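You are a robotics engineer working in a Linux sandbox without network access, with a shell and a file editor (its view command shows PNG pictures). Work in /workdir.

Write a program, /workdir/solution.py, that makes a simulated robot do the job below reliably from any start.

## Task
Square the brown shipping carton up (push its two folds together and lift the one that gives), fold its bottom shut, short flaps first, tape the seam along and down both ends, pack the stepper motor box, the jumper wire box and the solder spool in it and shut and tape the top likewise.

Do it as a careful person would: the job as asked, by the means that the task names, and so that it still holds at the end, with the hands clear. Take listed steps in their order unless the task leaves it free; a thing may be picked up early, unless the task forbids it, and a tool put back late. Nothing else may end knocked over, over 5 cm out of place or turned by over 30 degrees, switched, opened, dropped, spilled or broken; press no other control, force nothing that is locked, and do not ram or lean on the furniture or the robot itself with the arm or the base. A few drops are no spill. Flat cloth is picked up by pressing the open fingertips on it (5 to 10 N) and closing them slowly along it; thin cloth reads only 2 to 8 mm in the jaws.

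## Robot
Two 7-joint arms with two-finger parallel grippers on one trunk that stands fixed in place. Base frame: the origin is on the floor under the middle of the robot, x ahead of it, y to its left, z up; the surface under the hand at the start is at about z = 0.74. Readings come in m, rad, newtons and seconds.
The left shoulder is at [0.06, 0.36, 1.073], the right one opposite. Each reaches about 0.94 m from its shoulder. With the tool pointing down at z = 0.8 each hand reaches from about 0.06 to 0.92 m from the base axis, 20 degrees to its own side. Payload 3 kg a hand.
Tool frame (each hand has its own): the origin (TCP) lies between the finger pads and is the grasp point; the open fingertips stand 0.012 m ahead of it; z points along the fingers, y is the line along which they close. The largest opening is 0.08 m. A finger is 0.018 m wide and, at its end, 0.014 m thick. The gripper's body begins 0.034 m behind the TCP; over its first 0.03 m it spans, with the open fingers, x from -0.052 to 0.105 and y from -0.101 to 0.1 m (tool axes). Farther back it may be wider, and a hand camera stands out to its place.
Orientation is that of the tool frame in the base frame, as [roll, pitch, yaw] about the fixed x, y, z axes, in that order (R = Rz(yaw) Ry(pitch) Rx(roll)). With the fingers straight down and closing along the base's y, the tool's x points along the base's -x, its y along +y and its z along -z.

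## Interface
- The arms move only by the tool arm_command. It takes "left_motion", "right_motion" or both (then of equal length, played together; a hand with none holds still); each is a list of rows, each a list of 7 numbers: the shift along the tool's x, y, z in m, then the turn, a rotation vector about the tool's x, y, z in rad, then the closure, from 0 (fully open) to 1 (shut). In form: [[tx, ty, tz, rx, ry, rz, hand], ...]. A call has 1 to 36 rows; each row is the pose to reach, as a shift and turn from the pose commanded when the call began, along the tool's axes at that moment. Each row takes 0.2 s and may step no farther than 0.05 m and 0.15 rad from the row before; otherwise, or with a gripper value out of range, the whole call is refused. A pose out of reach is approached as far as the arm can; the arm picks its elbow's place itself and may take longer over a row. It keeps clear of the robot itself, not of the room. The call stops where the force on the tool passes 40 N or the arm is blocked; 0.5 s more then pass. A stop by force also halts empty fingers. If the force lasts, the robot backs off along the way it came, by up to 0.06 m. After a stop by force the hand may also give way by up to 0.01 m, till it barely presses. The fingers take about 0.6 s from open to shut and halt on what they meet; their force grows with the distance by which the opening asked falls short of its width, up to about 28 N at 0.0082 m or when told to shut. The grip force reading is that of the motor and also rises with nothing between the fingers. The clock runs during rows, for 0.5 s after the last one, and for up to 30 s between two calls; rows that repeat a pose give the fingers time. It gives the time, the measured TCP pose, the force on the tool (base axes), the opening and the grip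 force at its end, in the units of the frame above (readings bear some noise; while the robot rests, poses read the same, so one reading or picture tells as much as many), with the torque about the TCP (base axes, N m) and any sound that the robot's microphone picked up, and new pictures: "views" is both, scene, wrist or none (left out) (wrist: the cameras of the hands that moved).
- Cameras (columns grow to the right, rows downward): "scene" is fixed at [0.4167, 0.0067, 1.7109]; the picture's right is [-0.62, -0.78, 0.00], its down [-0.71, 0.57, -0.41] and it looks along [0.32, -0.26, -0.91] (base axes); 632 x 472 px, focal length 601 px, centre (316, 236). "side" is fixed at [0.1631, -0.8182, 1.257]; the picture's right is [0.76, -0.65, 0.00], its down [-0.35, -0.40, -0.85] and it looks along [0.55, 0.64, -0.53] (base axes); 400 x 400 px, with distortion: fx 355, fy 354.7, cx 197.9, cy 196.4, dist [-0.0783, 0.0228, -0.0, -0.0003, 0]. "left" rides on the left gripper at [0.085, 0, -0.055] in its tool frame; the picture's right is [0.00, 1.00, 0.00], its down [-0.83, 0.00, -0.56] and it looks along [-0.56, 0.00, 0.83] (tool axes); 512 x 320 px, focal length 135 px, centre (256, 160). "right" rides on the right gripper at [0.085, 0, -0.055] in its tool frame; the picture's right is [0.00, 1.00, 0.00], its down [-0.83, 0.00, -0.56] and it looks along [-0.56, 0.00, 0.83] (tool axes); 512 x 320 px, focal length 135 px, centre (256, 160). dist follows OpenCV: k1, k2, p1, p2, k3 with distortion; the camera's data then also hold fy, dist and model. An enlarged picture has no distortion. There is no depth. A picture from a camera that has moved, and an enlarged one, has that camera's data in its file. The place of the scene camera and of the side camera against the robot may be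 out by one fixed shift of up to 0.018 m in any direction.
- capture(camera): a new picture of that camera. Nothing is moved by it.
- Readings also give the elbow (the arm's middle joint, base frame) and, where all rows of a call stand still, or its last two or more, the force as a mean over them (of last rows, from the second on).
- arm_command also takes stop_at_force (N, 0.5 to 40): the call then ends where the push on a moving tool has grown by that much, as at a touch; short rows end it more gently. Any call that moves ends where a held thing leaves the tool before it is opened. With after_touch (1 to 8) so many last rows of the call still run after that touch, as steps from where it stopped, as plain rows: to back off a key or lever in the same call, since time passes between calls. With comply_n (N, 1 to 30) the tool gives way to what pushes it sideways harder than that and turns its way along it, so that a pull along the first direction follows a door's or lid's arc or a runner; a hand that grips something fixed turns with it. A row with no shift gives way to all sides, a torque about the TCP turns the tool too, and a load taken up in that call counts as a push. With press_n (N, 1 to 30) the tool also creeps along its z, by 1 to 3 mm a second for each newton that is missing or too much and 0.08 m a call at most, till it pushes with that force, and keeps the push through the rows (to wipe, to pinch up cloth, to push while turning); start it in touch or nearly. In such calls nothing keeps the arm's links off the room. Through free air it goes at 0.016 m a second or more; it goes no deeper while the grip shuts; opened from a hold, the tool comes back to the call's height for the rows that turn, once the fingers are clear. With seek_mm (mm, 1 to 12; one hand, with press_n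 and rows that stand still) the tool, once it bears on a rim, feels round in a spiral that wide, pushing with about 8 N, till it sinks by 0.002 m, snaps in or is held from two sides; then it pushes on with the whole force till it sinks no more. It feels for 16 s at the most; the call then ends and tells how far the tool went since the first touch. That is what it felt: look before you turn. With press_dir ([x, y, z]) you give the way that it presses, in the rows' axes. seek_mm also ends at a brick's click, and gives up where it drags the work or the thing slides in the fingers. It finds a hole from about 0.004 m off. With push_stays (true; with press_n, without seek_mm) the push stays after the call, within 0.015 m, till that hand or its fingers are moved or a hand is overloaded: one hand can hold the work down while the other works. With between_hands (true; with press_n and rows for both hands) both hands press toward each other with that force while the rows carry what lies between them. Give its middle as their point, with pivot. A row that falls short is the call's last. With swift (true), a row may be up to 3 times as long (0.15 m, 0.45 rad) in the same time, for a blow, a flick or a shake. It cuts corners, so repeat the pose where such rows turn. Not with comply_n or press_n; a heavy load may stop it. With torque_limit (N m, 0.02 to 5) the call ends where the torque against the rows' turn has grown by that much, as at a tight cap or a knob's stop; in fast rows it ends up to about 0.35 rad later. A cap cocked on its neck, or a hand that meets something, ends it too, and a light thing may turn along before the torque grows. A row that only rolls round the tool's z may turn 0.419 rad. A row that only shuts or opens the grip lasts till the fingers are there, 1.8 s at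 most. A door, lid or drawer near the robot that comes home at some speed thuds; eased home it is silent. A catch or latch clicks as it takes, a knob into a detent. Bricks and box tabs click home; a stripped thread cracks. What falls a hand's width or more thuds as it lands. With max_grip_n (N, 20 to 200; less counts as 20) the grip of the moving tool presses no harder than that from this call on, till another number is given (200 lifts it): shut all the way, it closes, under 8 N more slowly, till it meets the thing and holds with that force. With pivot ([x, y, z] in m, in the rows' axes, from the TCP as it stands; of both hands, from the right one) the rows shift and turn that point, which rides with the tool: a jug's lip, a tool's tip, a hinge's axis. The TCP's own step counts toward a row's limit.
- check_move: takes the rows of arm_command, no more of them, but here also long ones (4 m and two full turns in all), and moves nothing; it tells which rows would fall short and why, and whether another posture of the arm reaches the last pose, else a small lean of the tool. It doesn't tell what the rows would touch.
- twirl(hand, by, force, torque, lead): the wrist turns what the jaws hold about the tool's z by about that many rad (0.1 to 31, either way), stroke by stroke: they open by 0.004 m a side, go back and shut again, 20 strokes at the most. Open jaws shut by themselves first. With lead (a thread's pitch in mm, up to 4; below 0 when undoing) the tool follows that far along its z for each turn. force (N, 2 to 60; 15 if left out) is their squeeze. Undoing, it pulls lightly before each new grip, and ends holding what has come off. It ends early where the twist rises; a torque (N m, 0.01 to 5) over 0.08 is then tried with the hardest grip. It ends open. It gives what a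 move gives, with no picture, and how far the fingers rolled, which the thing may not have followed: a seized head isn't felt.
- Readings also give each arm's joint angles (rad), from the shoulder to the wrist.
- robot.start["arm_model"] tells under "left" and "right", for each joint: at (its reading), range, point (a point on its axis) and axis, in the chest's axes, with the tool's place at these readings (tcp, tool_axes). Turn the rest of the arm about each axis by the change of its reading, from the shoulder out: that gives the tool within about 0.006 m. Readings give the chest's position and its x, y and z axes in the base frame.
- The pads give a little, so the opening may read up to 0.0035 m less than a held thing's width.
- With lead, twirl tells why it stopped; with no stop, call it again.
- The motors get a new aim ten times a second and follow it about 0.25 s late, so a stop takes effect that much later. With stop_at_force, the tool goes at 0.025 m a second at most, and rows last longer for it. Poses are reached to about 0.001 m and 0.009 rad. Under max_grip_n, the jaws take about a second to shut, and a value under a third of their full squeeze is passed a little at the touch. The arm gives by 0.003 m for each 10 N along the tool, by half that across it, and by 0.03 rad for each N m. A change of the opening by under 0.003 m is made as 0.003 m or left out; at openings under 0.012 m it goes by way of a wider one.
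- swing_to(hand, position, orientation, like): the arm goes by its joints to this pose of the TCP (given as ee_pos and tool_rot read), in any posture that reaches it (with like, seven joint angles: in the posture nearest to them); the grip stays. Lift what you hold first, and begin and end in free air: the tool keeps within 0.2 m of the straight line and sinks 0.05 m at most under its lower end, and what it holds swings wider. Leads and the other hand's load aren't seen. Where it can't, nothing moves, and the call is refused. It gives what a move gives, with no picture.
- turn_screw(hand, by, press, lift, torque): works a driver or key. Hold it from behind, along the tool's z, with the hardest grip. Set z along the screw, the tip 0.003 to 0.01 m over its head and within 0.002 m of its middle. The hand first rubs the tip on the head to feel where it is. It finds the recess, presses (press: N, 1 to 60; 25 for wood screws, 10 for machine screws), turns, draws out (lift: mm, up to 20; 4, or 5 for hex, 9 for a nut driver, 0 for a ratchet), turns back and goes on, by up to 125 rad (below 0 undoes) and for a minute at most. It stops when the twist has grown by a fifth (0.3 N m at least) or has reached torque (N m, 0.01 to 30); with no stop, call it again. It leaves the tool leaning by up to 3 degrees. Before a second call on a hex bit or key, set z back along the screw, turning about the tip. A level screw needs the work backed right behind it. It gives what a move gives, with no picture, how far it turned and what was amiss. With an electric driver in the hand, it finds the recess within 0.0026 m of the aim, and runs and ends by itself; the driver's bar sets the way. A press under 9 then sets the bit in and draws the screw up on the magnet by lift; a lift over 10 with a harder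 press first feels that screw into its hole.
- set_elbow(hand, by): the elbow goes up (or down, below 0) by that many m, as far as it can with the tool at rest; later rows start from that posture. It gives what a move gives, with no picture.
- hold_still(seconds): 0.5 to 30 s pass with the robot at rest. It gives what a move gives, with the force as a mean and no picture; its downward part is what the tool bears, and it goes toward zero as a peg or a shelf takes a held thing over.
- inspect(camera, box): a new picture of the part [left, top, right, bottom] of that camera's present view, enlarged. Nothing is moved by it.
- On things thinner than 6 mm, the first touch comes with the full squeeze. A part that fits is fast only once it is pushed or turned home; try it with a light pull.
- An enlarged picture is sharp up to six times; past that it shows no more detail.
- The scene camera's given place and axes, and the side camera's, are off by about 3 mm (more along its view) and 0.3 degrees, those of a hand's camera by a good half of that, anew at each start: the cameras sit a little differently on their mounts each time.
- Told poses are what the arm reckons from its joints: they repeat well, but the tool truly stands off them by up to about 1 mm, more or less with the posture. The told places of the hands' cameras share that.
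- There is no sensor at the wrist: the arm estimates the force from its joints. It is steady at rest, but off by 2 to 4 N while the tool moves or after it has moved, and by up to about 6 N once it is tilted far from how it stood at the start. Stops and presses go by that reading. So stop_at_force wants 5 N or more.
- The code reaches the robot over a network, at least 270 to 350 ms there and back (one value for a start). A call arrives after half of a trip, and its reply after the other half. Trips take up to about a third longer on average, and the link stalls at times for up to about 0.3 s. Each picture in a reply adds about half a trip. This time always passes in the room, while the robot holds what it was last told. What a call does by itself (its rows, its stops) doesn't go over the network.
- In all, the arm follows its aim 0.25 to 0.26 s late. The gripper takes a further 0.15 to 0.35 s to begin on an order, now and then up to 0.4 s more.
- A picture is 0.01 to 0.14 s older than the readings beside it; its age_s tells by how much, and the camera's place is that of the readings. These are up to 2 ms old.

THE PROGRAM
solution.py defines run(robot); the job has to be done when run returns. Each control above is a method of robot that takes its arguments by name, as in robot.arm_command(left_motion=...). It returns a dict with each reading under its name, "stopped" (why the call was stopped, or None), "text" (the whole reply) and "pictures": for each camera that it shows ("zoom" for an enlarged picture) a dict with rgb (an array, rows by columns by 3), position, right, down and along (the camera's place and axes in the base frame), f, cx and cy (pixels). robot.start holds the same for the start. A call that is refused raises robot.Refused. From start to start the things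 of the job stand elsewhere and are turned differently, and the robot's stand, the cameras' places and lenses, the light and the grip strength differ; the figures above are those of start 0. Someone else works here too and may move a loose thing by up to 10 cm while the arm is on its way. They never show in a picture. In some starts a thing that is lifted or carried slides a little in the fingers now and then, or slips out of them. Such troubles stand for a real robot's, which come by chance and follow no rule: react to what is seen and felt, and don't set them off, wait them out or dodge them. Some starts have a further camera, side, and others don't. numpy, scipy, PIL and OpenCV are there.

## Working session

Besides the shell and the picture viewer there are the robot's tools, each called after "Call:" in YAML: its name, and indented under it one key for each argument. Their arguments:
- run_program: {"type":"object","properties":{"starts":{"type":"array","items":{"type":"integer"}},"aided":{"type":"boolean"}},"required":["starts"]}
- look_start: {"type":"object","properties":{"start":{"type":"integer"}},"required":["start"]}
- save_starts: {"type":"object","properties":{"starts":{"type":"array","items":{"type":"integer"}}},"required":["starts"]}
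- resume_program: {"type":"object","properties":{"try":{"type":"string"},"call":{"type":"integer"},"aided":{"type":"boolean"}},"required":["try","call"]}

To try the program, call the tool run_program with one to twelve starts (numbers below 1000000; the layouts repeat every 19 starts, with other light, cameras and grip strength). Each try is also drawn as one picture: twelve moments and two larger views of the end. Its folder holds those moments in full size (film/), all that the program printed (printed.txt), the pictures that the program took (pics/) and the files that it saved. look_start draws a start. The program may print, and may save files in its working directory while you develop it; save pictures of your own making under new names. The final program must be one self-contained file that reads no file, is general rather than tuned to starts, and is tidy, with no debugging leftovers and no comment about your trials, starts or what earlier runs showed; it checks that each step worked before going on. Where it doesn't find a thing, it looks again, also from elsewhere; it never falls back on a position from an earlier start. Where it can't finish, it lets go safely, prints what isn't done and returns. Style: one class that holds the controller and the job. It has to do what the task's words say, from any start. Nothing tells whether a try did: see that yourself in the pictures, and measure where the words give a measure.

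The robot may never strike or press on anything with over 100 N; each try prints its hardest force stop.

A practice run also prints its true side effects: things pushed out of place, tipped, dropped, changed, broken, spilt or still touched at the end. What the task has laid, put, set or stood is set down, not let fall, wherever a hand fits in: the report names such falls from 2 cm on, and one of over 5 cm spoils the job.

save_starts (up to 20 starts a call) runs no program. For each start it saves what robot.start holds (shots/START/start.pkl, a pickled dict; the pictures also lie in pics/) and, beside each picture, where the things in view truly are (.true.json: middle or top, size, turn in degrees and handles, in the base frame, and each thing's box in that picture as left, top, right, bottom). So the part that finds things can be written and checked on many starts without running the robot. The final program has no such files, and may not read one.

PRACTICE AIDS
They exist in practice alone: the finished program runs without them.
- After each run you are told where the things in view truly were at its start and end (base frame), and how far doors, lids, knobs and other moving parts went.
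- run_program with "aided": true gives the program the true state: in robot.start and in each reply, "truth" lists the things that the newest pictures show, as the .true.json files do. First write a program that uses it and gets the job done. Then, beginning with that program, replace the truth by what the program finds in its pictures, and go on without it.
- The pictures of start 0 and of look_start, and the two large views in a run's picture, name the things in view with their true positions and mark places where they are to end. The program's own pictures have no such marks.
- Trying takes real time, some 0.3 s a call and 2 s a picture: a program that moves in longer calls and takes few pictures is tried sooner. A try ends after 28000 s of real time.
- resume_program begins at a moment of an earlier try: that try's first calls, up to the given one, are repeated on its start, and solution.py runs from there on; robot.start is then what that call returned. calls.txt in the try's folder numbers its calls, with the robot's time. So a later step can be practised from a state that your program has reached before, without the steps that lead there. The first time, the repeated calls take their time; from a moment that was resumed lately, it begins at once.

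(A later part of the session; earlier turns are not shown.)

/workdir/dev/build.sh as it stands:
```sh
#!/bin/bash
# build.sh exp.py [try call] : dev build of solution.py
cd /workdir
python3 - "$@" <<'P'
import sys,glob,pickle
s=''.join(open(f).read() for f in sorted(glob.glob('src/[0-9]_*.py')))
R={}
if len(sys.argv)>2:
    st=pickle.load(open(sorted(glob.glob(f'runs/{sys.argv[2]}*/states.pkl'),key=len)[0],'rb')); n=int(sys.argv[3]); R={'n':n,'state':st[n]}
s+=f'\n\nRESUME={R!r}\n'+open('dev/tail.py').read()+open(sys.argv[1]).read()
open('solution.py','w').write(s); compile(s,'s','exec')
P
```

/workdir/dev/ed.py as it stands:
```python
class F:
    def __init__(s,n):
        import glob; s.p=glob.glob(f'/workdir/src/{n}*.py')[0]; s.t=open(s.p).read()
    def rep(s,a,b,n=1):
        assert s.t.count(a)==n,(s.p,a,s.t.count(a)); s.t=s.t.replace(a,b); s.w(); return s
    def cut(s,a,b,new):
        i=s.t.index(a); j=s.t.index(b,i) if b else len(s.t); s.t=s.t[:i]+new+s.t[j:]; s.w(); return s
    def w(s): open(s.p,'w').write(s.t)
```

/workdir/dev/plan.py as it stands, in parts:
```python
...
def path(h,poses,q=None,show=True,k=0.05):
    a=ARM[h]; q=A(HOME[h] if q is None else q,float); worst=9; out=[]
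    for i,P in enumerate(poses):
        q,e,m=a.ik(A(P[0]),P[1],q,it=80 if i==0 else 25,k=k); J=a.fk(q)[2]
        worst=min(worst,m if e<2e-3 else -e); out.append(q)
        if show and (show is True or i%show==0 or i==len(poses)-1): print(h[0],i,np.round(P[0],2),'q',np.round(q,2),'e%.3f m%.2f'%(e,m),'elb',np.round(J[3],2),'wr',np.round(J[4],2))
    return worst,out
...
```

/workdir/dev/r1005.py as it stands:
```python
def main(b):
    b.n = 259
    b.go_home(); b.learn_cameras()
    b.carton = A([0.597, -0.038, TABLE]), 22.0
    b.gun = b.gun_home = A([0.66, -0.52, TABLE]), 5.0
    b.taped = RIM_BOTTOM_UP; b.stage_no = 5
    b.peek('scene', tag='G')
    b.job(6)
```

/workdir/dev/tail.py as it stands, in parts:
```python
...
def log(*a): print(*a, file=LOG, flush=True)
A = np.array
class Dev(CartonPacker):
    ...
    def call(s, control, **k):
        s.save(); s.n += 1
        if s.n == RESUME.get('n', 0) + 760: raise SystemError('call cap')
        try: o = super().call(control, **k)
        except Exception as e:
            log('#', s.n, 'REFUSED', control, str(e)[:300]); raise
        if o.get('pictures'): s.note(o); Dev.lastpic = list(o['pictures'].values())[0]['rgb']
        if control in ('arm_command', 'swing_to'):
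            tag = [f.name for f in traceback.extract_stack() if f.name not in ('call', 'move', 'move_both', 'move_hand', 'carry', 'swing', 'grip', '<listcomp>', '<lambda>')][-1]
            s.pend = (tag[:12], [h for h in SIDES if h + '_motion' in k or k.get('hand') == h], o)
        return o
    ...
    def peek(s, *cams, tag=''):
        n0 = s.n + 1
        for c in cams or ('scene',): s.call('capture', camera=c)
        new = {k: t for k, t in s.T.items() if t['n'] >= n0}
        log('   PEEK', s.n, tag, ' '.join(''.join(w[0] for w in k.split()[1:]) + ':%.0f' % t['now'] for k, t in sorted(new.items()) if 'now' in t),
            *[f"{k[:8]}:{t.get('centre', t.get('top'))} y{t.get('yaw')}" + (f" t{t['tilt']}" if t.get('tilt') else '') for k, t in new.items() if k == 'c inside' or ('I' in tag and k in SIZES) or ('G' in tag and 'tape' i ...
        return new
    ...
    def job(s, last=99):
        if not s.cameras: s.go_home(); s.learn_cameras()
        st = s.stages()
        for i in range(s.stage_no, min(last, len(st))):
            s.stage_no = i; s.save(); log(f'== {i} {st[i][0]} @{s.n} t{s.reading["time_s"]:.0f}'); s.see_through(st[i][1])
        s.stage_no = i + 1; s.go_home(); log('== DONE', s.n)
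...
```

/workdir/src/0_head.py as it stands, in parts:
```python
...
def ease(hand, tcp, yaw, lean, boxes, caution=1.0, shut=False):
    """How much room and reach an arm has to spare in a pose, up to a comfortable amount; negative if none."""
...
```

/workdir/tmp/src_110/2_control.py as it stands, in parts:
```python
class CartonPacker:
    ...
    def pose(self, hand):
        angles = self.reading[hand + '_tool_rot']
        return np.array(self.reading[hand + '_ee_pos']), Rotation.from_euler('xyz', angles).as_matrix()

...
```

```bash
cd /workdir; head -80 runs/113_start1005/log.txt | cut -c1-170
```

```text
   PEEK 263 G bbf:90 btf:1 bw:92 fbf:90 ftf:1 lbf:94 lw:88 rbf:94 rtf:-0 rw:88 c inside:[0.603, -0.037, 0.911] y-158.0 red tape:[0.37, -0.108, 0.827] y-133.0 t90
== 5 tape the bottom @263 t439
   m265 meas sr q0 (1.108,-1.045,-42,270,-25,0) d690 tape gun err(773,-899,91.1) tilt90 dz-81
#266 t444 locate |r e[0,1,0] F[1,0,-1]
   s267 scene q79 (0.356,-0.114,228,270,-47,0) tape gun err(-5,5,0.7) tilt90 dz-81
   s268 right q89 (0.361,-0.115,226,270,-47,0) tape gun err(1,4,-0.5) tilt90 dz-81
   m270 meas sr q84 (0.361,-0.114,227,270,-47,0) d1 tape gun err(1,5,-0.0) tilt90 dz-81
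#271 t451 topple_gun |r e[-1,1,0] F[1,0,-2]
   m272 conf r q86 (0.356,-0.122,228,270,-45,0) d10 tape gun err(-3,-1,0.7) tilt90 dz-81
#273 t454 topple_gun |r e[0,0,0] F[2,0,-1]
#274 t458 topple_gun |r e[0,0,1] F[3,0,-1] gap34.0
#275 t466 topple_gun |r e[0,0,0] F[1,2,1] gap34.0
#276 t470 topple_gun |r e[0,1,-1] F[0,1,-1] gap34.0
#277 t472 release |r e[0,1,0] F[2,1,-2]
#278 t475 topple_gun |r e[0,0,0] F[2,-1,-1]
#279 t477 go_home |r e[0,0,-1] F[2,-1,0]
#280 t479 go_home |r e[0,0,0] F[1,0,0]
   m282 meas sr q84 (0.449,-0.490,-174,0,0,0) d152 tape gun err(-7,4,-1.0)
#283 t488 slide_gun |r e[0,0,0] F[0,0,-1] LIM q[0.73,-0.08,-1.08,2.69,-0.16,0.49,-3.62]
   m284 conf r q92 (0.448,-0.494,-174,0,0,0) d4 tape gun err(-8,-0,-1.0)
#285 t492 slide_gun |r e[0,0,2] F[0,1,6]
#286 t495 slide_gun |r e[0,0,2] F[-2,-1,5]
#287 t496 slide_gun |r e[0,-1,0] F[1,0,-1]
#288 t498 go_home |r e[0,1,0] F[2,1,-1] LIM q[2.33,0.26,-2.44,2.4,0.21,0.94,-3.65]
#289 t504 go_home |r e[0,0,0] F[2,0,-2]
   m291 meas sr q80 (0.602,-0.466,-174,0,0,0) d5 tape gun err(-6,3,0.1)
#292 t510 steer_gun |r e[0,0,1] F[2,0,-1]
   m293 conf r q87 (0.603,-0.468,-174,0,0,0) d3 tape gun err(-6,1,0.1)
#294 t514 steer_gun |r e[0,0,0] F[2,-1,0]
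#295 t516 steer_gun |r e[0,0,0] F[2,-2,0] gap22.0
#296 t524 steer_gun |r e[1,0,0] F[2,0,-2] gap22.0
#297 t526 steer_gun |r e[0,0,0] F[1,2,-1] gap22.0
#298 t528 release |r e[0,0,0] F[1,2,-1]
#299 t529 steer_gun |r e[0,0,0] F[2,-1,-1]
#300 t531 go_home |r e[0,0,0] F[1,-2,-1] LIM q[-0.94,-0.41,0.78,2.49,0.35,0.98,-3.63]
#301 t537 go_home |r e[0,-1,0] F[2,-1,-1]
   m303 meas sr q83 (0.604,-0.468,4,0,0,0) d2 tape gun err(3,0,-0.7)
#304 t541 take_gun |r e[0,0,0] F[0,-1,-1]
   m305 meas r q89 (0.602,-0.469,4,0,0,0) d2 tape gun err(1,-1,-0.8)
#306 t544 take_gun |r e[0,0,1] F[0,0,0]
#307 t546 seize |r e[0,0,0] F[0,1,0] gap22.0
#308 t548 take_gun |r e[0,0,0] F[1,0,-6] gap22.0
#309 t551 put_gun_back |r e[0,-1,0] F[4,1,-6] gap22.0
#310 t553 release |r e[0,0,0] F[1,0,-2]
#311 t554 put_gun_back |r e[0,0,-1] F[0,0,-3]
#312 t556 go_home |r e[0,0,0] F[2,0,-2]
#313 t558 go_home |r e[0,0,0] F[2,0,-2]
   m315 meas sr q86 (0.662,-0.518,5,0,0,0) d3 tape gun
   m318 meas slr q92 (0.600,-0.035,23,5,84,88) d4 standing err(0,3,0.7) T bw:92 lbf:94 rbf:94
== DONE 318
```

```bash
cd /workdir; cat dev/drop.py; grep -ah "left the tool" runs/0[6-9]*/log.txt runs/10*/log.txt 2>/dev/null | grep -a '^#' | sed -E 's/^#[0-9]+ t[0-9]+ ([a-z_]+) .*stopped in (row [0-9]+).*/\1 \2/' | sort | uniq -c | sort -k2,2 -k4n | awk '{printf "%s %s r%s; ", $1,$2,$4}'; echo; ls -d runs/*/log.txt | wc -l; sed -n 1,200p runs/104_start*/log.txt | grep -a -m1 -n "tape the bottom"; ls -d runs/104*
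```

```text
def inject(b, drops):
    real = b.lower_into
    def lower_into(name):
        if name not in drops: return real(name)
        along, across, turn = drops.pop(name); c, yaw = b.carton; lean = STACK[name][2]
        above = np.r_[b.aim['left'][0][:2], CARRY_HEIGHT]; p = c + rot(Z, yaw) @ A([along, across, 0])
        b.carry('left', [(above,)] + b.turning('left', np.r_[p[:2], CARRY_HEIGHT], yaw - 90 + turn, lean, lean, above))
        b.release('left', 0); b.peek('left', tag='I'); raise RuntimeError('INJECTED')
    b.lower_into = lower_into
1 carry_gun r6; 1 carry_gun r7; 2 carry_gun r10; 1 carry_gun r17; 1 carry_gun r25; 1 carry_gun r27; 1 carry_gun r29; 1 flip_gun r7; 1 flip_gun r15; 1 flip_gun r27; 1 flip_gun r29; 1 lower_into r1; 1 lower_into r3; 5 lower_into r4; 2 lower_into r5; 2 lower_into r7; 1 lower_into r10; 1 put_gun_back r3; 1 put_gun_back r5; 1 put_gun_back r10; 1 put_gun_back r12; 1 put_gun_back r13; 1 put_gun_back r14; 1 put_gun_back r17; 1 put_gun_back r25; 1 put_gun_back r29; 2 put_gun_back r33; 1 put_gun_back r36; 3 run_tape r6; 1 run_tape r8; 2 run_tape r9; 1 run_tape r10; 1 run_tape r12; 1 shift_item r3; 4 shift_item r4; 1 shift_item r5; 1 shift_item r6; 1 shift_item r7; 2 shift_item r8; 1 shift_item r11; 2 shift_item r13; 1 shift_item r18; 9 take_gun r5; 4 take_item r2; 1 topple_gun r11; 
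201
175:== 5 tape the bottom @235 t367
runs/104_start100
runs/104_start102
runs/104_start105
runs/104_start106
runs/104_start107
runs/104_start110
runs/104_start112
runs/104_start113
runs/104_start78
runs/104_start92
runs/104_start95
runs/104_start99
```

```bash
cd /workdir; python3 - <<'E'
import sys; sys.path.insert(0,'dev')
from ed import F
j=F('6')
j.rep("""            _, *grasp = max((ease('right', place + Z * 0.064, turn, lean, [carton], 0.1) - abs(lean) / 1e4, turn, lean)
                            for turn, lean in product(range(-60, 196, 15), (0, -12, -22, 35)))
""","""            grasp = max(product(range(-60, 196, 15), (0, -12, -22, 35)), key=lambda pose: (
                ease('right', place + Z * 0.064, *pose, [carton], 0.1) - abs(pose[1]) / 1e4 - abs(pose[0] - 45) / 1e5))
""")
E
sed -i 's/RESUME.get(.n., 0) + 760/RESUME.get("n", 0) + CAP/; s/^A = np.array/A = np.array; CAP = 760/' dev/tail.py
cat > dev/gd.py <<'E'
CAP = 1400
def main(b):
    rng = np.random.default_rng(int(abs(b.reading['left_ee_pos'][0]) * 1e4 + abs(b.reading['right_ee_pos'][1]) * 1e7) + SEED)
    todo = {st: {'carry_gun': int(rng.integers(3, 44)), 'run_tape': int(rng.integers(1, 150)), 'put_gun_back': int(rng.integers(1, 30))} for st in (5, 13)}
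    log('PLAN', todo)
    real = Dev.call
    def call(s, control, **k):
        if control == 'arm_command' and 'right_motion' in k and 'right' in s.loaded and s.stage_no in todo:
            names = [f.name for f in traceback.extract_stack()]
            phase = next((p for p in ('carry_gun', 'run_tape', 'put_gun_back') if p in names), None)
            plan = todo[s.stage_no]
            if phase in plan and 'back_off' not in names and (phase != 'put_gun_back' or len(plan) == 1):
                rows = k['right_motion']
                if plan[phase] >= len(rows) or plan[phase] > 32: plan[phase] -= len(rows); plan[phase] = max(plan[phase], 1)
                else:
                    n = plan.pop(phase); rows = rows[:n] + [rows[n - 1][:6] + [0.55]] * 3
                    o = real(s, control, **dict(k, right_motion=rows)); s.closure['right'] = 0.55
                    o = dict(o, stopped=f'INJECTED {phase} row {n}: the held thing left the tool')
                    real(s, 'hold_still', seconds=1.5); s.peek('scene', tag='G'); return o
        return real(s, control, **k)
    Dev.call = call
    b.job()
SEED = 1
E
sed -i "s/'call', 'move', 'move_both'/'call', 'real', 'move', 'move_both'/" dev/tail.py; dev/build.sh dev/gd.py; echo ok
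```

```text
ok
```

Call:
run_program:
  starts: [0,3,5,6,7,9,11,13,16,18]
  aided: true

```text
start 0: the program ran to its end; ended at 1068 s after 628 calls; force stops 0; side effects: none; picture: runs/114_start0/film.png
truly, at the start (base frame, m): stepper motor box middle [0.596, -0.104, 0.764], turned 104.0 degrees; brown shipping carton inside top [0.626, -0.296, 0.818], turned -155.0 degrees; jumper wire box middle [0.719, 0.111, 0.755], turned -30.0 degrees; solder spool middle [0.747, -0.013, 0.755], turned 143.0 degrees; brown shipping carton back wall middle [0.508, -0.399, 0.751], turned to 178.0 degrees (shut 90.0, open 0.0); brown shipping carton right wall middle [0.476, -0.414, 0.744], turned to 2.0 degrees (shut 90.0, open 0.0); brown shipping carton right bottom flap middle [0.441, -0.337, 0.744], turned to -0.0 degrees (shut 90.0, open 0.0); brown shipping carton right top flap middle [0.512, -0.491, 0.744], turned to -0.0 degrees (shut 90.0, open 0.0); brown shipping carton back bottom flap middle [0.471, -0.318, 0.751], turned to 0.0 degrees (shut 90.0, open 0.0); brown shipping carton back top flap middle [0.545, -0.48, 0.751], turned to 0.0 degrees (shut 90.0, open 0.0); purple resistor block middle [0.662, 0.368, 0.765], turned -90.0 degrees; brown shipping carton front bottom flap middle [0.607, -0.256, 0.742], turned to 0.0 degrees (shut 90.0, open 0.0); brown shipping carton front top flap middle [0.681, -0.417, 0.742], turned to 0.0 degrees (shut 90.0, open 0.0); brown shipping carton left wall middle [0.676, -0.322, 0.748], turned to 2.0 degrees (shut 90.0, open 0.0); brown shipping carton left bottom flap middle [0.641, -0.245, 0.748], turned to 0.0 degrees (shut 90.0, open 0.0); brown shipping carton left top flap middle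 [0.712, -0.399, 0.748], turned to 0.0 degrees (shut 90.0, open 0.0)
truly, at the end (base frame, m): brown shipping carton middle [0.549, 0.027, 0.792], turned 22.0 degrees; stepper motor box middle [0.594, -0.072, 0.797], turned 22.0 degrees; brown shipping carton inside top [0.578, -0.045, 0.748], turned 22.0 degrees; jumper wire box middle [0.58, -0.036, 0.758], turned 22.0 degrees; solder spool middle [0.57, -0.013, 0.788], turned -109.0 degrees; brown shipping carton left top flap middle [0.512, -0.07, 0.837], turned to 93.6 degrees (shut 90.0, open 0.0); brown shipping carton front top flap middle [0.564, -0.009, 0.843], turned to 90.4 degrees (shut 90.0, open 0.0); brown shipping carton back top flap middle [0.598, -0.078, 0.843], turned to 90.4 degrees (shut 90.0, open 0.0); brown shipping carton left wall middle [0.477, -0.085, 0.792], turned to 87.4 degrees (shut 90.0, open 0.0); purple resistor block middle [0.662, 0.368, 0.765], turned -90.0 degrees; brown shipping carton back wall middle [0.613, -0.114, 0.792], turned to 92.6 degrees (shut 90.0, open 0.0); transistor block middle [0.662, 0.42, 0.766], turned -90.0 degrees; brown shipping carton right top flap middle [0.65, -0.017, 0.835], turned to 96.2 degrees (shut 90.0, open 0.0); brown shipping carton left bottom flap middle [0.512, -0.07, 0.745], turned to 89.7 degrees (shut 90.0, open 0.0); blue resistor block middle [0.732, 0.368, 0.765], turned -90.0 degrees; brown shipping carton front bottom flap middle [0.564, -0.009, 0.742], turned to 90.0 degrees (shut 90.0, open 0.0)
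truly, parts that move: brown shipping carton back wall turns from 90 (shut) to 0 (open) degrees: 178 at the start, 49.4 to 178 on the way, 92.6 at the end; brown shipping carton right wall turns from 90 (shut) to 0 (open) degrees: 2 at the start, 2 to 130.6 on the way, 87.4 at the end; brown shipping carton right bottom flap turns from 90 (shut) to 0 (open) degrees: -0 at the start, -0.1 to 165.5 on the way, 94 at the end; brown shipping carton right top flap turns from 90 (shut) to 0 (open) degrees: -0 at the start, -0.1 to 161.5 on the way, 96.2 at the end; brown shipping carton back bottom flap turns from 90 (shut) to 0 (open) degrees: 0 at the start, 0 to 90.5 on the way, 90 at the end; brown shipping carton back top flap turns from 90 (shut) to 0 (open) degrees: 0 at the start, -109.9 to 90.5 on the way, 90.4 at the end; brown shipping carton front bottom flap turns from 90 (shut) to 0 (open) degrees: 0 at the start, 0 to 90.5 on the way, 90 at the end; brown shipping carton front top flap turns from 90 (shut) to 0 (open) degrees: 0 at the start, -110.2 to 90.4 on the way, 90.4 at the end

start 3: the program ran to its end; ended at 1321 s after 771 calls; force stops 1, the hardest at 40 N; side effects: none; picture: runs/114_start3/film.png
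truly, at the start (base frame, m): brown shipping carton middle [0.566, -0.166, 0.742], turned -85.0 degrees; stepper motor box middle [0.548, 0.082, 0.764], turned -117.0 degrees; brown shipping carton inside top [0.521, -0.17, 0.818], turned -85.0 degrees; jumper wire box middle [0.809, 0.116, 0.755], turned 179.0 degrees; solder spool middle [0.716, -0.063, 0.755], turned 126.0 degrees; brown shipping carton back bottom flap middle [0.489, -0.323, 0.751], turned to 0.0 degrees (shut 90.0, open 0.0); brown shipping carton right bottom flap middle [0.496, -0.358, 0.744], turned to -0.0 degrees (shut 90.0, open 0.0); brown shipping carton back wall middle [0.578, -0.316, 0.751], turned to 178.0 degrees (shut 90.0, open 0.0); brown shipping carton right wall middle [0.581, -0.351, 0.744], turned to 2.0 degrees (shut 90.0, open 0.0); purple resistor block middle [0.612, 0.368, 0.765], turned -90.0 degrees; brown shipping carton right top flap middle [0.665, -0.344, 0.744], turned to -0.0 degrees (shut 90.0, open 0.0); brown shipping carton back top flap middle [0.666, -0.309, 0.751], turned to 0.0 degrees (shut 90.0, open 0.0); blue resistor block middle [0.682, 0.368, 0.765], turned -90.0 degrees; transistor block middle [0.612, 0.42, 0.766], turned -90.0 degrees; brown shipping carton front bottom flap middle [0.477, -0.174, 0.742], turned to 0.0 degrees (shut 90.0, open 0.0); capacitor block middle [0.682, 0.42, 0.766], turned -90.0 degrees
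truly, at the end (base frame, m): brown shipping carton middle [0.545, 0.035, 0.792], turned 22.0 degrees; stepper motor box middle [0.589, -0.057, 0.797], turned -158.0 degrees; brown shipping carton inside top [0.574, -0.036, 0.748], turned 22.0 degrees; jumper wire box middle [0.575, -0.024, 0.758], turned -158.0 degrees; solder spool middle [0.567, -0.001, 0.788], turned -107.0 degrees; brown shipping carton front top flap middle [0.555, 0.01, 0.87], turned to 45.3 degrees (shut 90.0, open 0.0); purple resistor block middle [0.612, 0.368, 0.765], turned -90.0 degrees; transistor block middle [0.612, 0.42, 0.766], turned -90.0 degrees; brown shipping carton left top flap middle [0.507, -0.061, 0.835], turned to 95.7 degrees (shut 90.0, open 0.0); blue resistor block middle [0.682, 0.368, 0.765], turned -90.0 degrees; brown shipping carton right top flap middle [0.646, -0.009, 0.832], turned to 100.7 degrees (shut 90.0, open 0.0); brown shipping carton back top flap middle [0.597, -0.08, 0.87], turned to 46.0 degrees (shut 90.0, open 0.0); block holder middle [0.647, 0.42, 0.748], turned -90.0 degrees; capacitor block middle [0.682, 0.42, 0.766], turned -90.0 degrees; brown shipping carton front bottom flap middle [0.559, 0.0, 0.742], turned to 90.0 degrees (shut 90.0, open 0.0); brown shipping carton left wall middle [0.472, -0.077, 0.792], turned to 87.8 degrees (shut 90.0, open 0.0)
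truly, parts that move: brown shipping carton back bottom flap turns from 90 (shut) to 0 (open) degrees: 0 at the start, -0.9 to 90.4 on the way, 90 at the end; brown shipping carton right bottom flap turns from 90 (shut) to 0 (open) degrees: -0 at the start, -0.1 to 159.8 on the way, 91.9 at the end; brown shipping carton back wall turns from 90 (shut) to 0 (open) degrees: 178 at the start, 48.7 to 178 on the way, 92.2 at the end; brown shipping carton right wall turns from 90 (shut) to 0 (open) degrees: 2 at the start, 2 to 131.3 on the way, 87.8 at the end; brown shipping carton right top flap turns from 90 (shut) to 0 (open) degrees: -0 at the start, -0 to 165.6 on the way, 100.7 at the end; brown shipping carton back top flap turns from 90 (shut) to 0 (open) degrees: 0 at the start, -110.1 to 90.5 on the way, 46 at the end; brown shipping carton front bottom flap turns from 90 (shut) to 0 (open) degrees: 0 at the start, -1 to 90.4 on the way, 90 at the end; brown shipping carton left bottom flap turns from 90 (shut) to 0 (open) degrees: 0 at the start, -0.2 to 158.3 on the way, 91.2 at the end

start 5: the program ran to its end; ended at 413 s after 261 calls; force stops 0; side effects: none; picture: runs/114_start5/film.png
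truly, at the start (base frame, m): stepper motor box middle [0.75, 0.02, 0.764], turned 157.0 degrees; brown shipping carton inside top [0.559, -0.215, 0.818], turned -156.0 degrees; jumper wire box middle [0.768, -0.096, 0.755], turned -114.0 degrees; solder spool middle [0.522, -0.012, 0.755], turned 28.0 degrees; brown shipping carton back wall middle [0.44, -0.316, 0.751], turned to 178.0 degrees (shut 90.0, open 0.0); brown shipping carton back top flap middle [0.476, -0.397, 0.751], turned to 0.0 degrees (shut 90.0, open 0.0); brown shipping carton back bottom flap middle [0.404, -0.235, 0.751], turned to 0.0 degrees (shut 90.0, open 0.0); brown shipping carton right bottom flap middle [0.373, -0.253, 0.744], turned to -0.0 degrees (shut 90.0, open 0.0); brown shipping carton front top flap middle [0.613, -0.337, 0.742], turned to 0.0 degrees (shut 90.0, open 0.0); brown shipping carton left wall middle [0.609, -0.241, 0.748], turned to 2.0 degrees (shut 90.0, open 0.0); brown shipping carton front bottom flap middle [0.541, -0.174, 0.742], turned to 0.0 degrees (shut 90.0, open 0.0); brown shipping carton left top flap middle [0.643, -0.319, 0.748], turned to 0.0 degrees (shut 90.0, open 0.0); brown shipping carton left bottom flap middle [0.574, -0.164, 0.748], turned to 0.0 degrees (shut 90.0, open 0.0); blue resistor block middle [0.682, 0.368, 0.765], turned -90.0 degrees; purple resistor block middle [0.612, 0.368, 0.765], turned -90.0 degrees; capacitor block middle [0.682, 0.42, 0.766], turned -90.0 degrees
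truly, at the end (base frame, m): brown shipping carton middle [0.571, 0.034, 0.866], turned -160.0 degrees; stepper motor box middle [0.738, 0.067, 0.764], turned -135.0 degrees; brown shipping carton inside top [0.597, -0.038, 0.911], turned -160.0 degrees; jumper wire box middle [0.777, 0.2, 0.755], turned -90.0 degrees; solder spool middle [0.682, 0.21, 0.755], turned 84.0 degrees; brown shipping carton front bottom flap middle [0.581, 0.005, 0.94], turned to 53.4 degrees (shut 90.0, open 0.0); brown shipping carton right bottom flap middle [0.525, -0.066, 0.909], turned to 96.5 degrees (shut 90.0, open 0.0); purple resistor block middle [0.612, 0.368, 0.765], turned -90.0 degrees; brown shipping carton left bottom flap middle [0.663, -0.012, 0.909], turned to 96.6 degrees (shut 90.0, open 0.0); transistor block middle [0.612, 0.42, 0.766], turned -90.0 degrees; brown shipping carton front top flap middle [0.571, 0.033, 0.778], turned to 1.8 degrees (shut 90.0, open 0.0); brown shipping carton right wall middle [0.489, -0.078, 0.866], turned to 87.4 degrees (shut 90.0, open 0.0); brown shipping carton back bottom flap middle [0.607, -0.084, 0.94], turned to 53.4 degrees (shut 90.0, open 0.0); blue resistor block middle [0.682, 0.368, 0.765], turned -90.0 degrees; brown shipping carton left wall middle [0.699, 0.0, 0.866], turned to 87.4 degrees (shut 90.0, open 0.0); block holder middle [0.647, 0.42, 0.748], turned -90.0 degrees
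truly, parts that move: brown shipping carton back wall turns from 90 (shut) to 0 (open) degrees: 178 at the start, 49.4 to 178 on the way, 92.6 at the end; brown shipping carton back top flap turns from 90 (shut) to 0 (open) degrees: 0 at the start, 0 to 1.4 on the way, 1.2 at the end; brown shipping carton back bottom flap turns from 90 (shut) to 0 (open) degrees: 0 at the start, 0 to 90.5 on the way, 53.4 at the end; brown shipping carton right bottom flap turns from 90 (shut) to 0 (open) degrees: -0 at the start, -0 to 156.4 on the way, 96.5 at the end; brown shipping carton front top flap turns from 90 (shut) to 0 (open) degrees: 0 at the start, 0 to 2 on the way, 1.8 at the end; brown shipping carton left wall turns from 90 (shut) to 0 (open) degrees: 2 at the start, 2 to 130.6 on the way, 87.4 at the end; brown shipping carton front bottom flap turns from 90 (shut) to 0 (open) degrees: 0 at the start, 0 to 90.5 on the way, 53.4 at the end; brown shipping carton left top flap turns from 90 (shut) to 0 (open) degrees: 0 at the start, 0 to 1.3 on the way, 1.3 at the end

start 6: the program ran to its end; ended at 437 s after 267 calls; force stops 3, the hardest at 48 N; side effects: spares carton front bottom is still touched; picture: runs/114_start6/film.png
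truly, at the start (base frame, m): brown shipping carton middle [0.522, -0.162, 0.742], turned -131.0 degrees; stepper motor box middle [0.53, 0.087, 0.764], turned 152.0 degrees; brown shipping carton inside top [0.489, -0.133, 0.818], turned -131.0 degrees; jumper wire box middle [0.748, -0.119, 0.755], turned 67.0 degrees; solder spool middle [0.74, 0.112, 0.755], turned -98.0 degrees; brown shipping carton back top flap middle [0.49, -0.334, 0.751], turned to 0.0 degrees (shut 90.0, open 0.0); brown shipping carton back wall middle [0.423, -0.275, 0.751], turned to 178.0 degrees (shut 90.0, open 0.0); brown shipping carton front top flap middle [0.589, -0.221, 0.742], turned to 0.0 degrees (shut 90.0, open 0.0); brown shipping carton left top flap middle [0.609, -0.192, 0.748], turned to 0.0 degrees (shut 90.0, open 0.0); brown shipping carton back bottom flap middle [0.356, -0.216, 0.751], turned to 0.0 degrees (shut 90.0, open 0.0); brown shipping carton left wall middle [0.545, -0.136, 0.748], turned to 2.0 degrees (shut 90.0, open 0.0); brown shipping carton right bottom flap middle [0.336, -0.245, 0.744], turned to -0.0 degrees (shut 90.0, open 0.0); red tape gun middle [0.642, -0.498, 0.769], turned 10.0 degrees; purple resistor block middle [0.612, 0.418, 0.765], turned -90.0 degrees; brown shipping carton front bottom flap middle [0.455, -0.104, 0.742], turned to 0.0 degrees (shut 90.0, open 0.0); blue resistor block middle [0.682, 0.418, 0.765], turned -90.0 degrees
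truly, at the end (base frame, m): brown shipping carton middle [0.613, 0.052, 0.866], turned -160.0 degrees; stepper motor box middle [0.762, 0.082, 0.764], turned 149.0 degrees; brown shipping carton inside top [0.639, -0.02, 0.911], turned -160.0 degrees; jumper wire box middle [0.78, 0.209, 0.755], turned 75.0 degrees; solder spool middle [0.68, 0.21, 0.755], turned 37.0 degrees; red tape gun middle [0.456, 0.035, 0.789], turned -110.0 degrees; brown shipping carton right wall middle [0.531, -0.06, 0.866], turned to 87.4 degrees (shut 90.0, open 0.0); brown shipping carton right bottom flap middle [0.567, -0.048, 0.909], turned to 96.7 degrees (shut 90.0, open 0.0); brown shipping carton right top flap middle [0.53, -0.059, 0.782], turned to -0.1 degrees (shut 90.0, open 0.0); brown shipping carton front bottom flap middle [0.626, 0.016, 0.917], turned to 90.4 degrees (shut 90.0, open 0.0); brown shipping carton front top flap middle [0.613, 0.051, 0.778], turned to 0.9 degrees (shut 90.0, open 0.0); brown shipping carton back bottom flap middle [0.646, -0.059, 0.917], turned to 90.4 degrees (shut 90.0, open 0.0); brown shipping carton back wall middle [0.659, -0.095, 0.866], turned to 92.6 degrees (shut 90.0, open 0.0); brown shipping carton back top flap middle [0.659, -0.095, 0.778], turned to -0.8 degrees (shut 90.0, open 0.0); brown shipping carton left bottom flap middle [0.705, 0.005, 0.911], turned to 93.9 degrees (shut 90.0, open 0.0); brown shipping carton left wall middle [0.741, 0.016, 0.866], turned to 87.4 degrees (shut 90.0, open 0.0)
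truly, parts that move: brown shipping carton back top flap turns from 90 (shut) to 0 (open) degrees: 0 at the start, -1 to 1.1 on the way, -0.8 at the end; brown shipping carton back wall turns from 90 (shut) to 0 (open) degrees: 178 at the start, 47.9 to 178 on the way, 92.6 at the end; brown shipping carton front top flap turns from 90 (shut) to 0 (open) degrees: 0 at the start, 0 to 1.5 on the way, 0.9 at the end; brown shipping carton left top flap turns from 90 (shut) to 0 (open) degrees: 0 at the start, 0 to 1.3 on the way, 1.3 at the end; brown shipping carton back bottom flap turns from 90 (shut) to 0 (open) degrees: 0 at the start, 0 to 90.5 on the way, 90.4 at the end; brown shipping carton left wall turns from 90 (shut) to 0 (open) degrees: 2 at the start, 2 to 132.1 on the way, 87.4 at the end; brown shipping carton right bottom flap turns from 90 (shut) to 0 (open) degrees: -0 at the start, -0 to 162.8 on the way, 96.7 at the end; brown shipping carton front bottom flap turns from 90 (shut) to 0 (open) degrees: 0 at the start, 0 to 90.5 on the way, 90.4 at the end

start 7: the program ran to its end; ended at 1018 s after 559 calls; force stops 0; side effects: none; picture: runs/114_start7/film.png
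truly, at the start (base frame, m): stepper motor box middle [0.702, 0.068, 0.764], turned -51.0 degrees; brown shipping carton inside top [0.697, -0.068, 0.818], turned -153.0 degrees; jumper wire box middle [0.709, 0.192, 0.755], turned 134.0 degrees; solder spool middle [0.86, 0.143, 0.755], turned 130.0 degrees; brown shipping carton back wall middle [0.583, -0.176, 0.751], turned to 178.0 degrees (shut 90.0, open 0.0); brown shipping carton back top flap middle [0.623, -0.255, 0.751], turned to 0.0 degrees (shut 90.0, open 0.0); brown shipping carton back bottom flap middle [0.543, -0.096, 0.751], turned to 0.0 degrees (shut 90.0, open 0.0); brown shipping carton right bottom flap middle [0.514, -0.116, 0.744], turned to -0.0 degrees (shut 90.0, open 0.0); brown shipping carton front top flap middle [0.757, -0.187, 0.742], turned to 0.0 degrees (shut 90.0, open 0.0); brown shipping carton left wall middle [0.748, -0.092, 0.748], turned to 2.0 degrees (shut 90.0, open 0.0); brown shipping carton front bottom flap middle [0.677, -0.029, 0.742], turned to 0.0 degrees (shut 90.0, open 0.0); brown shipping carton left top flap middle [0.787, -0.168, 0.748], turned to 0.0 degrees (shut 90.0, open 0.0); brown shipping carton left bottom flap middle [0.71, -0.016, 0.748], turned to 0.0 degrees (shut 90.0, open 0.0); purple resistor block middle [0.662, 0.518, 0.765], turned -90.0 degrees; blue resistor block middle [0.732, 0.518, 0.765], turned -90.0 degrees; red tape gun middle [0.739, -0.514, 0.769], turned 13.0 degrees
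truly, at the end (base frame, m): brown shipping carton middle [0.549, 0.029, 0.792], turned 21.0 degrees; stepper motor box middle [0.593, -0.066, 0.798], turned 21.0 degrees; brown shipping carton inside top [0.577, -0.042, 0.748], turned 21.0 degrees; jumper wire box middle [0.579, -0.031, 0.759], turned 22.0 degrees; solder spool middle [0.571, -0.009, 0.789], turned -105.0 degrees; red tape gun middle [0.835, 0.218, 0.769], turned -129.0 degrees; brown shipping carton right top flap middle [0.649, -0.015, 0.834], turned to 98.1 degrees (shut 90.0, open 0.0); brown shipping carton right wall middle [0.684, 0.0, 0.792], turned to 87.5 degrees (shut 90.0, open 0.0); brown shipping carton front top flap middle [0.559, 0.004, 0.87], turned to 45.9 degrees (shut 90.0, open 0.0); brown shipping carton back top flap middle [0.601, -0.086, 0.87], turned to 46.0 degrees (shut 90.0, open 0.0); brown shipping carton right bottom flap middle [0.649, -0.016, 0.747], turned to 92.4 degrees (shut 90.0, open 0.0); brown shipping carton back wall middle [0.611, -0.111, 0.792], turned to 92.5 degrees (shut 90.0, open 0.0); brown shipping carton front bottom flap middle [0.563, -0.006, 0.742], turned to 90.1 degrees (shut 90.0, open 0.0); brown shipping carton left top flap middle [0.511, -0.067, 0.837], turned to 93.0 degrees (shut 90.0, open 0.0); brown shipping carton back bottom flap middle [0.597, -0.076, 0.742], turned to 90.1 degrees (shut 90.0, open 0.0); leaflet middle [0.98, -0.174, 0.873], turned -97.0 degrees
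truly, parts that move: brown shipping carton back wall turns from 90 (shut) to 0 (open) degrees: 178 at the start, 48.5 to 178 on the way, 92.5 at the end; brown shipping carton back top flap turns from 90 (shut) to 0 (open) degrees: 0 at the start, -109.7 to 90.4 on the way, 46 at the end; brown shipping carton back bottom flap turns from 90 (shut) to 0 (open) degrees: 0 at the start, 0 to 90.4 on the way, 90.1 at the end; brown shipping carton right bottom flap turns from 90 (shut) to 0 (open) degrees: -0 at the start, -0 to 160.4 on the way, 92.4 at the end; brown shipping carton front top flap turns from 90 (shut) to 0 (open) degrees: 0 at the start, -110 to 90.4 on the way, 45.9 at the end; brown shipping carton left wall turns from 90 (shut) to 0 (open) degrees: 2 at the start, 2 to 131.5 on the way, 87.5 at the end; brown shipping carton front bottom flap turns from 90 (shut) to 0 (open) degrees: 0 at the start, 0 to 90.4 on the way, 90.1 at the end; brown shipping carton left top flap turns from 90 (shut) to 0 (open) degrees: 0 at the start, 0 to 156.3 on the way, 93 at the end

start 9: the program ran to its end; ended at 1053 s after 600 calls; force stops 1, the hardest at 51 N; side effects: none; picture: runs/114_start9/film.png
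truly, at the start (base frame, m): brown shipping carton middle [0.544, -0.069, 0.742], turned -89.0 degrees; stepper motor box middle [0.504, 0.195, 0.764], turned 74.0 degrees; brown shipping carton inside top [0.499, -0.07, 0.818], turned -89.0 degrees; jumper wire box middle [0.735, 0.135, 0.755], turned -169.0 degrees; solder spool middle [0.588, 0.158, 0.755], turned 106.0 degrees; brown shipping carton back wall middle [0.547, -0.219, 0.751], turned to 178.0 degrees (shut 90.0, open 0.0); brown shipping carton back top flap middle [0.635, -0.218, 0.751], turned to 0.0 degrees (shut 90.0, open 0.0); brown shipping carton back bottom flap middle [0.458, -0.221, 0.751], turned to 0.0 degrees (shut 90.0, open 0.0); brown shipping carton front top flap middle [0.633, -0.068, 0.742], turned to 0.0 degrees (shut 90.0, open 0.0); brown shipping carton left wall middle [0.543, -0.034, 0.748], turned to 2.0 degrees (shut 90.0, open 0.0); brown shipping carton left top flap middle [0.628, -0.033, 0.748], turned to 0.0 degrees (shut 90.0, open 0.0); brown shipping carton front bottom flap middle [0.455, -0.071, 0.742], turned to 0.0 degrees (shut 90.0, open 0.0); brown shipping carton left bottom flap middle [0.458, -0.036, 0.748], turned to 0.0 degrees (shut 90.0, open 0.0); red tape gun middle [0.589, -0.45, 0.769], turned 11.0 degrees; leaflet middle [0.902, -0.071, 0.873], turned -86.0 degrees
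truly, at the end (base frame, m): brown shipping carton middle [0.549, 0.033, 0.792], turned 22.0 degrees; stepper motor box middle [0.589, -0.062, 0.797], turned 112.0 degrees; brown shipping carton inside top [0.577, -0.039, 0.748], turned 22.0 degrees; jumper wire box middle [0.577, -0.028, 0.758], turned -158.0 degrees; solder spool middle [0.568, -0.006, 0.788], turned 108.0 degrees; brown shipping carton front top flap middle [0.563, -0.003, 0.843], turned to 90.4 degrees (shut 90.0, open 0.0); brown shipping carton left top flap middle [0.511, -0.064, 0.836], turned to 95.0 degrees (shut 90.0, open 0.0); red tape gun middle [0.593, -0.451, 0.769], turned 10.0 degrees; brown shipping carton back top flap middle [0.598, -0.072, 0.843], turned to 90.4 degrees (shut 90.0, open 0.0); brown shipping carton left wall middle [0.477, -0.079, 0.792], turned to 87.4 degrees (shut 90.0, open 0.0); brown shipping carton back wall middle [0.612, -0.108, 0.792], turned to 92.6 degrees (shut 90.0, open 0.0); brown shipping carton right top flap middle [0.649, -0.011, 0.836], turned to 95.4 degrees (shut 90.0, open 0.0); brown shipping carton left bottom flap middle [0.511, -0.063, 0.745], turned to 89.7 degrees (shut 90.0, open 0.0); brown shipping carton front bottom flap middle [0.563, -0.003, 0.742], turned to 90.0 degrees (shut 90.0, open 0.0); brown shipping carton right wall middle [0.684, 0.004, 0.792], turned to 87.4 degrees (shut 90.0, open 0.0)
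truly, parts that move: brown shipping carton back wall turns from 90 (shut) to 0 (open) degrees: 178 at the start, 48.9 to 178 on the way, 92.6 at the end; brown shipping carton back top flap turns from 90 (shut) to 0 (open) degrees: 0 at the start, -109.8 to 90.5 on the way, 90.4 at the end; brown shipping carton back bottom flap turns from 90 (shut) to 0 (open) degrees: 0 at the start, 0 to 90.2 on the way, 90 at the end; brown shipping carton front top flap turns from 90 (shut) to 0 (open) degrees: 0 at the start, -109.9 to 90.4 on the way, 90.4 at the end; brown shipping carton left wall turns from 90 (shut) to 0 (open) degrees: 2 at the start, 2 to 131.1 on the way, 87.4 at the end; brown shipping carton left top flap turns from 90 (shut) to 0 (open) degrees: 0 at the start, 0 to 159.5 on the way, 95 at the end; brown shipping carton front bottom flap turns from 90 (shut) to 0 (open) degrees: 0 at the start, 0 to 90.4 on the way, 90 at the end; brown shipping carton left bottom flap turns from 90 (shut) to 0 (open) degrees: 0 at the start, 0 to 152.9 on the way, 89.7 at the end

start 11: the program ran to its end; ended at 796 s after 470 calls; force stops 3, the hardest at 53 N; side effects: spares carton back top is still touched; spares carton front top is still touched; picture: runs/114_start11/film.png
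truly, at the start (base frame, m): stepper motor box middle [0.608, 0.18, 0.764], turned -20.0 degrees; brown shipping carton inside top [0.755, -0.093, 0.818], turned -169.0 degrees; jumper wire box middle [0.584, 0.08, 0.755], turned -69.0 degrees; solder spool middle [0.774, 0.15, 0.755], turned -118.0 degrees; brown shipping carton back wall middle [0.616, -0.164, 0.751], turned to 178.0 degrees (shut 90.0, open 0.0); brown shipping carton back top flap middle [0.632, -0.252, 0.751], turned to 0.0 degrees (shut 90.0, open 0.0); brown shipping carton back bottom flap middle [0.6, -0.077, 0.751], turned to 0.0 degrees (shut 90.0, open 0.0); brown shipping carton right bottom flap middle [0.566, -0.087, 0.744], turned to -0.0 degrees (shut 90.0, open 0.0); brown shipping carton front top flap middle [0.78, -0.224, 0.742], turned to 0.0 degrees (shut 90.0, open 0.0); brown shipping carton left wall middle [0.798, -0.13, 0.748], turned to 2.0 degrees (shut 90.0, open 0.0); brown shipping carton front bottom flap middle [0.747, -0.049, 0.742], turned to 0.0 degrees (shut 90.0, open 0.0); brown shipping carton left top flap middle [0.814, -0.214, 0.748], turned to 0.0 degrees (shut 90.0, open 0.0); brown shipping carton left bottom flap middle [0.783, -0.047, 0.748], turned to 0.0 degrees (shut 90.0, open 0.0); red tape gun middle [0.706, -0.508, 0.769], turned 8.0 degrees; purple resistor block middle [0.712, 0.518, 0.765], turned -90.0 degrees
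truly, at the end (base frame, m): brown shipping carton middle [0.516, 0.02, 0.792], turned 27.0 degrees; stepper motor box middle [0.567, -0.068, 0.798], turned 27.0 degrees; brown shipping carton inside top [0.55, -0.048, 0.748], turned 27.0 degrees; jumper wire box middle [0.551, -0.037, 0.759], turned 27.0 degrees; solder spool middle [0.54, -0.013, 0.789], turned 29.0 degrees; brown shipping carton back top flap middle [0.574, -0.08, 0.844], turned to 89.2 degrees (shut 90.0, open 0.0); brown shipping carton left top flap middle [0.487, -0.079, 0.836], turned to 94.3 degrees (shut 90.0, open 0.0); brown shipping carton front top flap middle [0.53, -0.008, 0.864], turned to 55.9 degrees (shut 90.0, open 0.0); brown shipping carton back wall middle [0.591, -0.114, 0.792], turned to 92.5 degrees (shut 90.0, open 0.0); brown shipping carton right top flap middle [0.62, -0.015, 0.835], turned to 96.5 degrees (shut 90.0, open 0.0); brown shipping carton left wall middle [0.454, -0.098, 0.792], turned to 87.5 degrees (shut 90.0, open 0.0); brown shipping carton back bottom flap middle [0.574, -0.08, 0.742], turned to 90.1 degrees (shut 90.0, open 0.0); brown shipping carton left bottom flap middle [0.487, -0.079, 0.746], turned to 89.8 degrees (shut 90.0, open 0.0); brown shipping carton front bottom flap middle [0.533, -0.014, 0.742], turned to 90.1 degrees (shut 90.0, open 0.0); brown shipping carton right bottom flap middle [0.62, -0.015, 0.749], turned to 94.8 degrees (shut 90.0, open 0.0); brown shipping carton right wall middle [0.653, 0.004, 0.792], turned to 87.5 degrees (shut 90.0, open 0.0)
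truly, parts that move: brown shipping carton back wall turns from 90 (shut) to 0 (open) degrees: 178 at the start, 49.3 to 178 on the way, 92.5 at the end; brown shipping carton back top flap turns from 90 (shut) to 0 (open) degrees: 0 at the start, -110.1 to 90.5 on the way, 89.2 at the end; brown shipping carton back bottom flap turns from 90 (shut) to 0 (open) degrees: 0 at the start, 0 to 90.6 on the way, 90.1 at the end; brown shipping carton right bottom flap turns from 90 (shut) to 0 (open) degrees: -0 at the start, -0 to 170 on the way, 94.8 at the end; brown shipping carton front top flap turns from 90 (shut) to 0 (open) degrees: 0 at the start, -109.9 to 90.4 on the way, 55.9 at the end; brown shipping carton left wall turns from 90 (shut) to 0 (open) degrees: 2 at the start, 2 to 130.7 on the way, 87.5 at the end; brown shipping carton front bottom flap turns from 90 (shut) to 0 (open) degrees: 0 at the start, 0 to 90.5 on the way, 90.1 at the end; brown shipping carton left top flap turns from 90 (shut) to 0 (open) degrees: 0 at the start, 0 to 158.7 on the way, 94.3 at the end

start 13: the program ran to its end; ended at 1393 s after 748 calls; force stops 0; side effects: none; picture: runs/114_start13/film.png
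truly, at the start (base frame, m): stepper motor box middle [0.535, 0.171, 0.764], turned -141.0 degrees; brown shipping carton inside top [0.508, -0.042, 0.818], turned -147.0 degrees; jumper wire box middle [0.862, 0.075, 0.755], turned 3.0 degrees; solder spool middle [0.669, 0.208, 0.755], turned 8.0 degrees; brown shipping carton left top flap middle [0.607, -0.132, 0.748], turned to 0.0 degrees (shut 90.0, open 0.0); brown shipping carton front top flap middle [0.58, -0.154, 0.742], turned to 0.0 degrees (shut 90.0, open 0.0); brown shipping carton back top flap middle [0.453, -0.235, 0.751], turned to 0.0 degrees (shut 90.0, open 0.0); brown shipping carton left wall middle [0.561, -0.061, 0.748], turned to 2.0 degrees (shut 90.0, open 0.0); brown shipping carton left bottom flap middle [0.516, 0.011, 0.748], turned to 0.0 degrees (shut 90.0, open 0.0); brown shipping carton back wall middle [0.405, -0.16, 0.751], turned to 178.0 degrees (shut 90.0, open 0.0); brown shipping carton front bottom flap middle [0.484, -0.005, 0.742], turned to 0.0 degrees (shut 90.0, open 0.0); brown shipping carton back bottom flap middle [0.358, -0.085, 0.751], turned to 0.0 degrees (shut 90.0, open 0.0); brown shipping carton right bottom flap middle [0.33, -0.107, 0.744], turned to -0.0 degrees (shut 90.0, open 0.0); purple resistor block middle [0.662, 0.468, 0.765], turned -90.0 degrees; leaflet middle [0.952, -0.238, 0.873], turned -87.0 degrees; blue resistor block middle [0.732, 0.468, 0.765], turned -90.0 degrees
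truly, at the end (base frame, m): brown shipping carton middle [0.548, 0.029, 0.792], turned 22.0 degrees; stepper motor box middle [0.59, -0.063, 0.799], turned -158.0 degrees; brown shipping carton inside top [0.576, -0.042, 0.748], turned 22.0 degrees; jumper wire box middle [0.579, -0.034, 0.759], turned 22.0 degrees; solder spool middle [0.568, -0.009, 0.789], turned -51.0 degrees; brown shipping carton right top flap middle [0.648, -0.015, 0.835], turned to 96.2 degrees (shut 90.0, open 0.0); red tape gun middle [0.818, 0.089, 0.769], turned -117.0 degrees; brown shipping carton right wall middle [0.683, 0.001, 0.792], turned to 87.6 degrees (shut 90.0, open 0.0); brown shipping carton back top flap middle [0.6, -0.086, 0.87], turned to 46.0 degrees (shut 90.0, open 0.0); brown shipping carton front top flap middle [0.558, 0.004, 0.87], turned to 45.8 degrees (shut 90.0, open 0.0); brown shipping carton right bottom flap middle [0.648, -0.015, 0.747], turned to 92.5 degrees (shut 90.0, open 0.0); brown shipping carton back wall middle [0.611, -0.111, 0.792], turned to 92.4 degrees (shut 90.0, open 0.0); brown shipping carton left top flap middle [0.51, -0.067, 0.837], turned to 93.5 degrees (shut 90.0, open 0.0); brown shipping carton back bottom flap middle [0.596, -0.076, 0.742], turned to 90.1 degrees (shut 90.0, open 0.0); brown shipping carton front bottom flap middle [0.562, -0.006, 0.742], turned to 90.1 degrees (shut 90.0, open 0.0); leaflet middle [0.962, -0.239, 0.873], turned -90.0 degrees
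truly, parts that move: brown shipping carton left top flap turns from 90 (shut) to 0 (open) degrees: 0 at the start, 0 to 157.1 on the way, 93.5 at the end; brown shipping carton front top flap turns from 90 (shut) to 0 (open) degrees: 0 at the start, -110.3 to 90.4 on the way, 45.8 at the end; brown shipping carton back top flap turns from 90 (shut) to 0 (open) degrees: 0 at the start, -109.7 to 90.5 on the way, 46 at the end; brown shipping carton left wall turns from 90 (shut) to 0 (open) degrees: 2 at the start, 2 to 130.9 on the way, 87.6 at the end; brown shipping carton left bottom flap turns from 90 (shut) to 0 (open) degrees: 0 at the start, 0 to 156 on the way, 89.9 at the end; brown shipping carton back wall turns from 90 (shut) to 0 (open) degrees: 178 at the start, 49.1 to 178 on the way, 92.4 at the end; brown shipping carton front bottom flap turns from 90 (shut) to 0 (open) degrees: 0 at the start, 0 to 90.5 on the way, 90.1 at the end; brown shipping carton back bottom flap turns from 90 (shut) to 0 (open) degrees: 0 at the start, 0 to 90.5 on the way, 90.1 at the end

start 16: the program ran to its end; ended at 1274 s after 706 calls; force stops 0; side effects: none; picture: runs/114_start16/film.png
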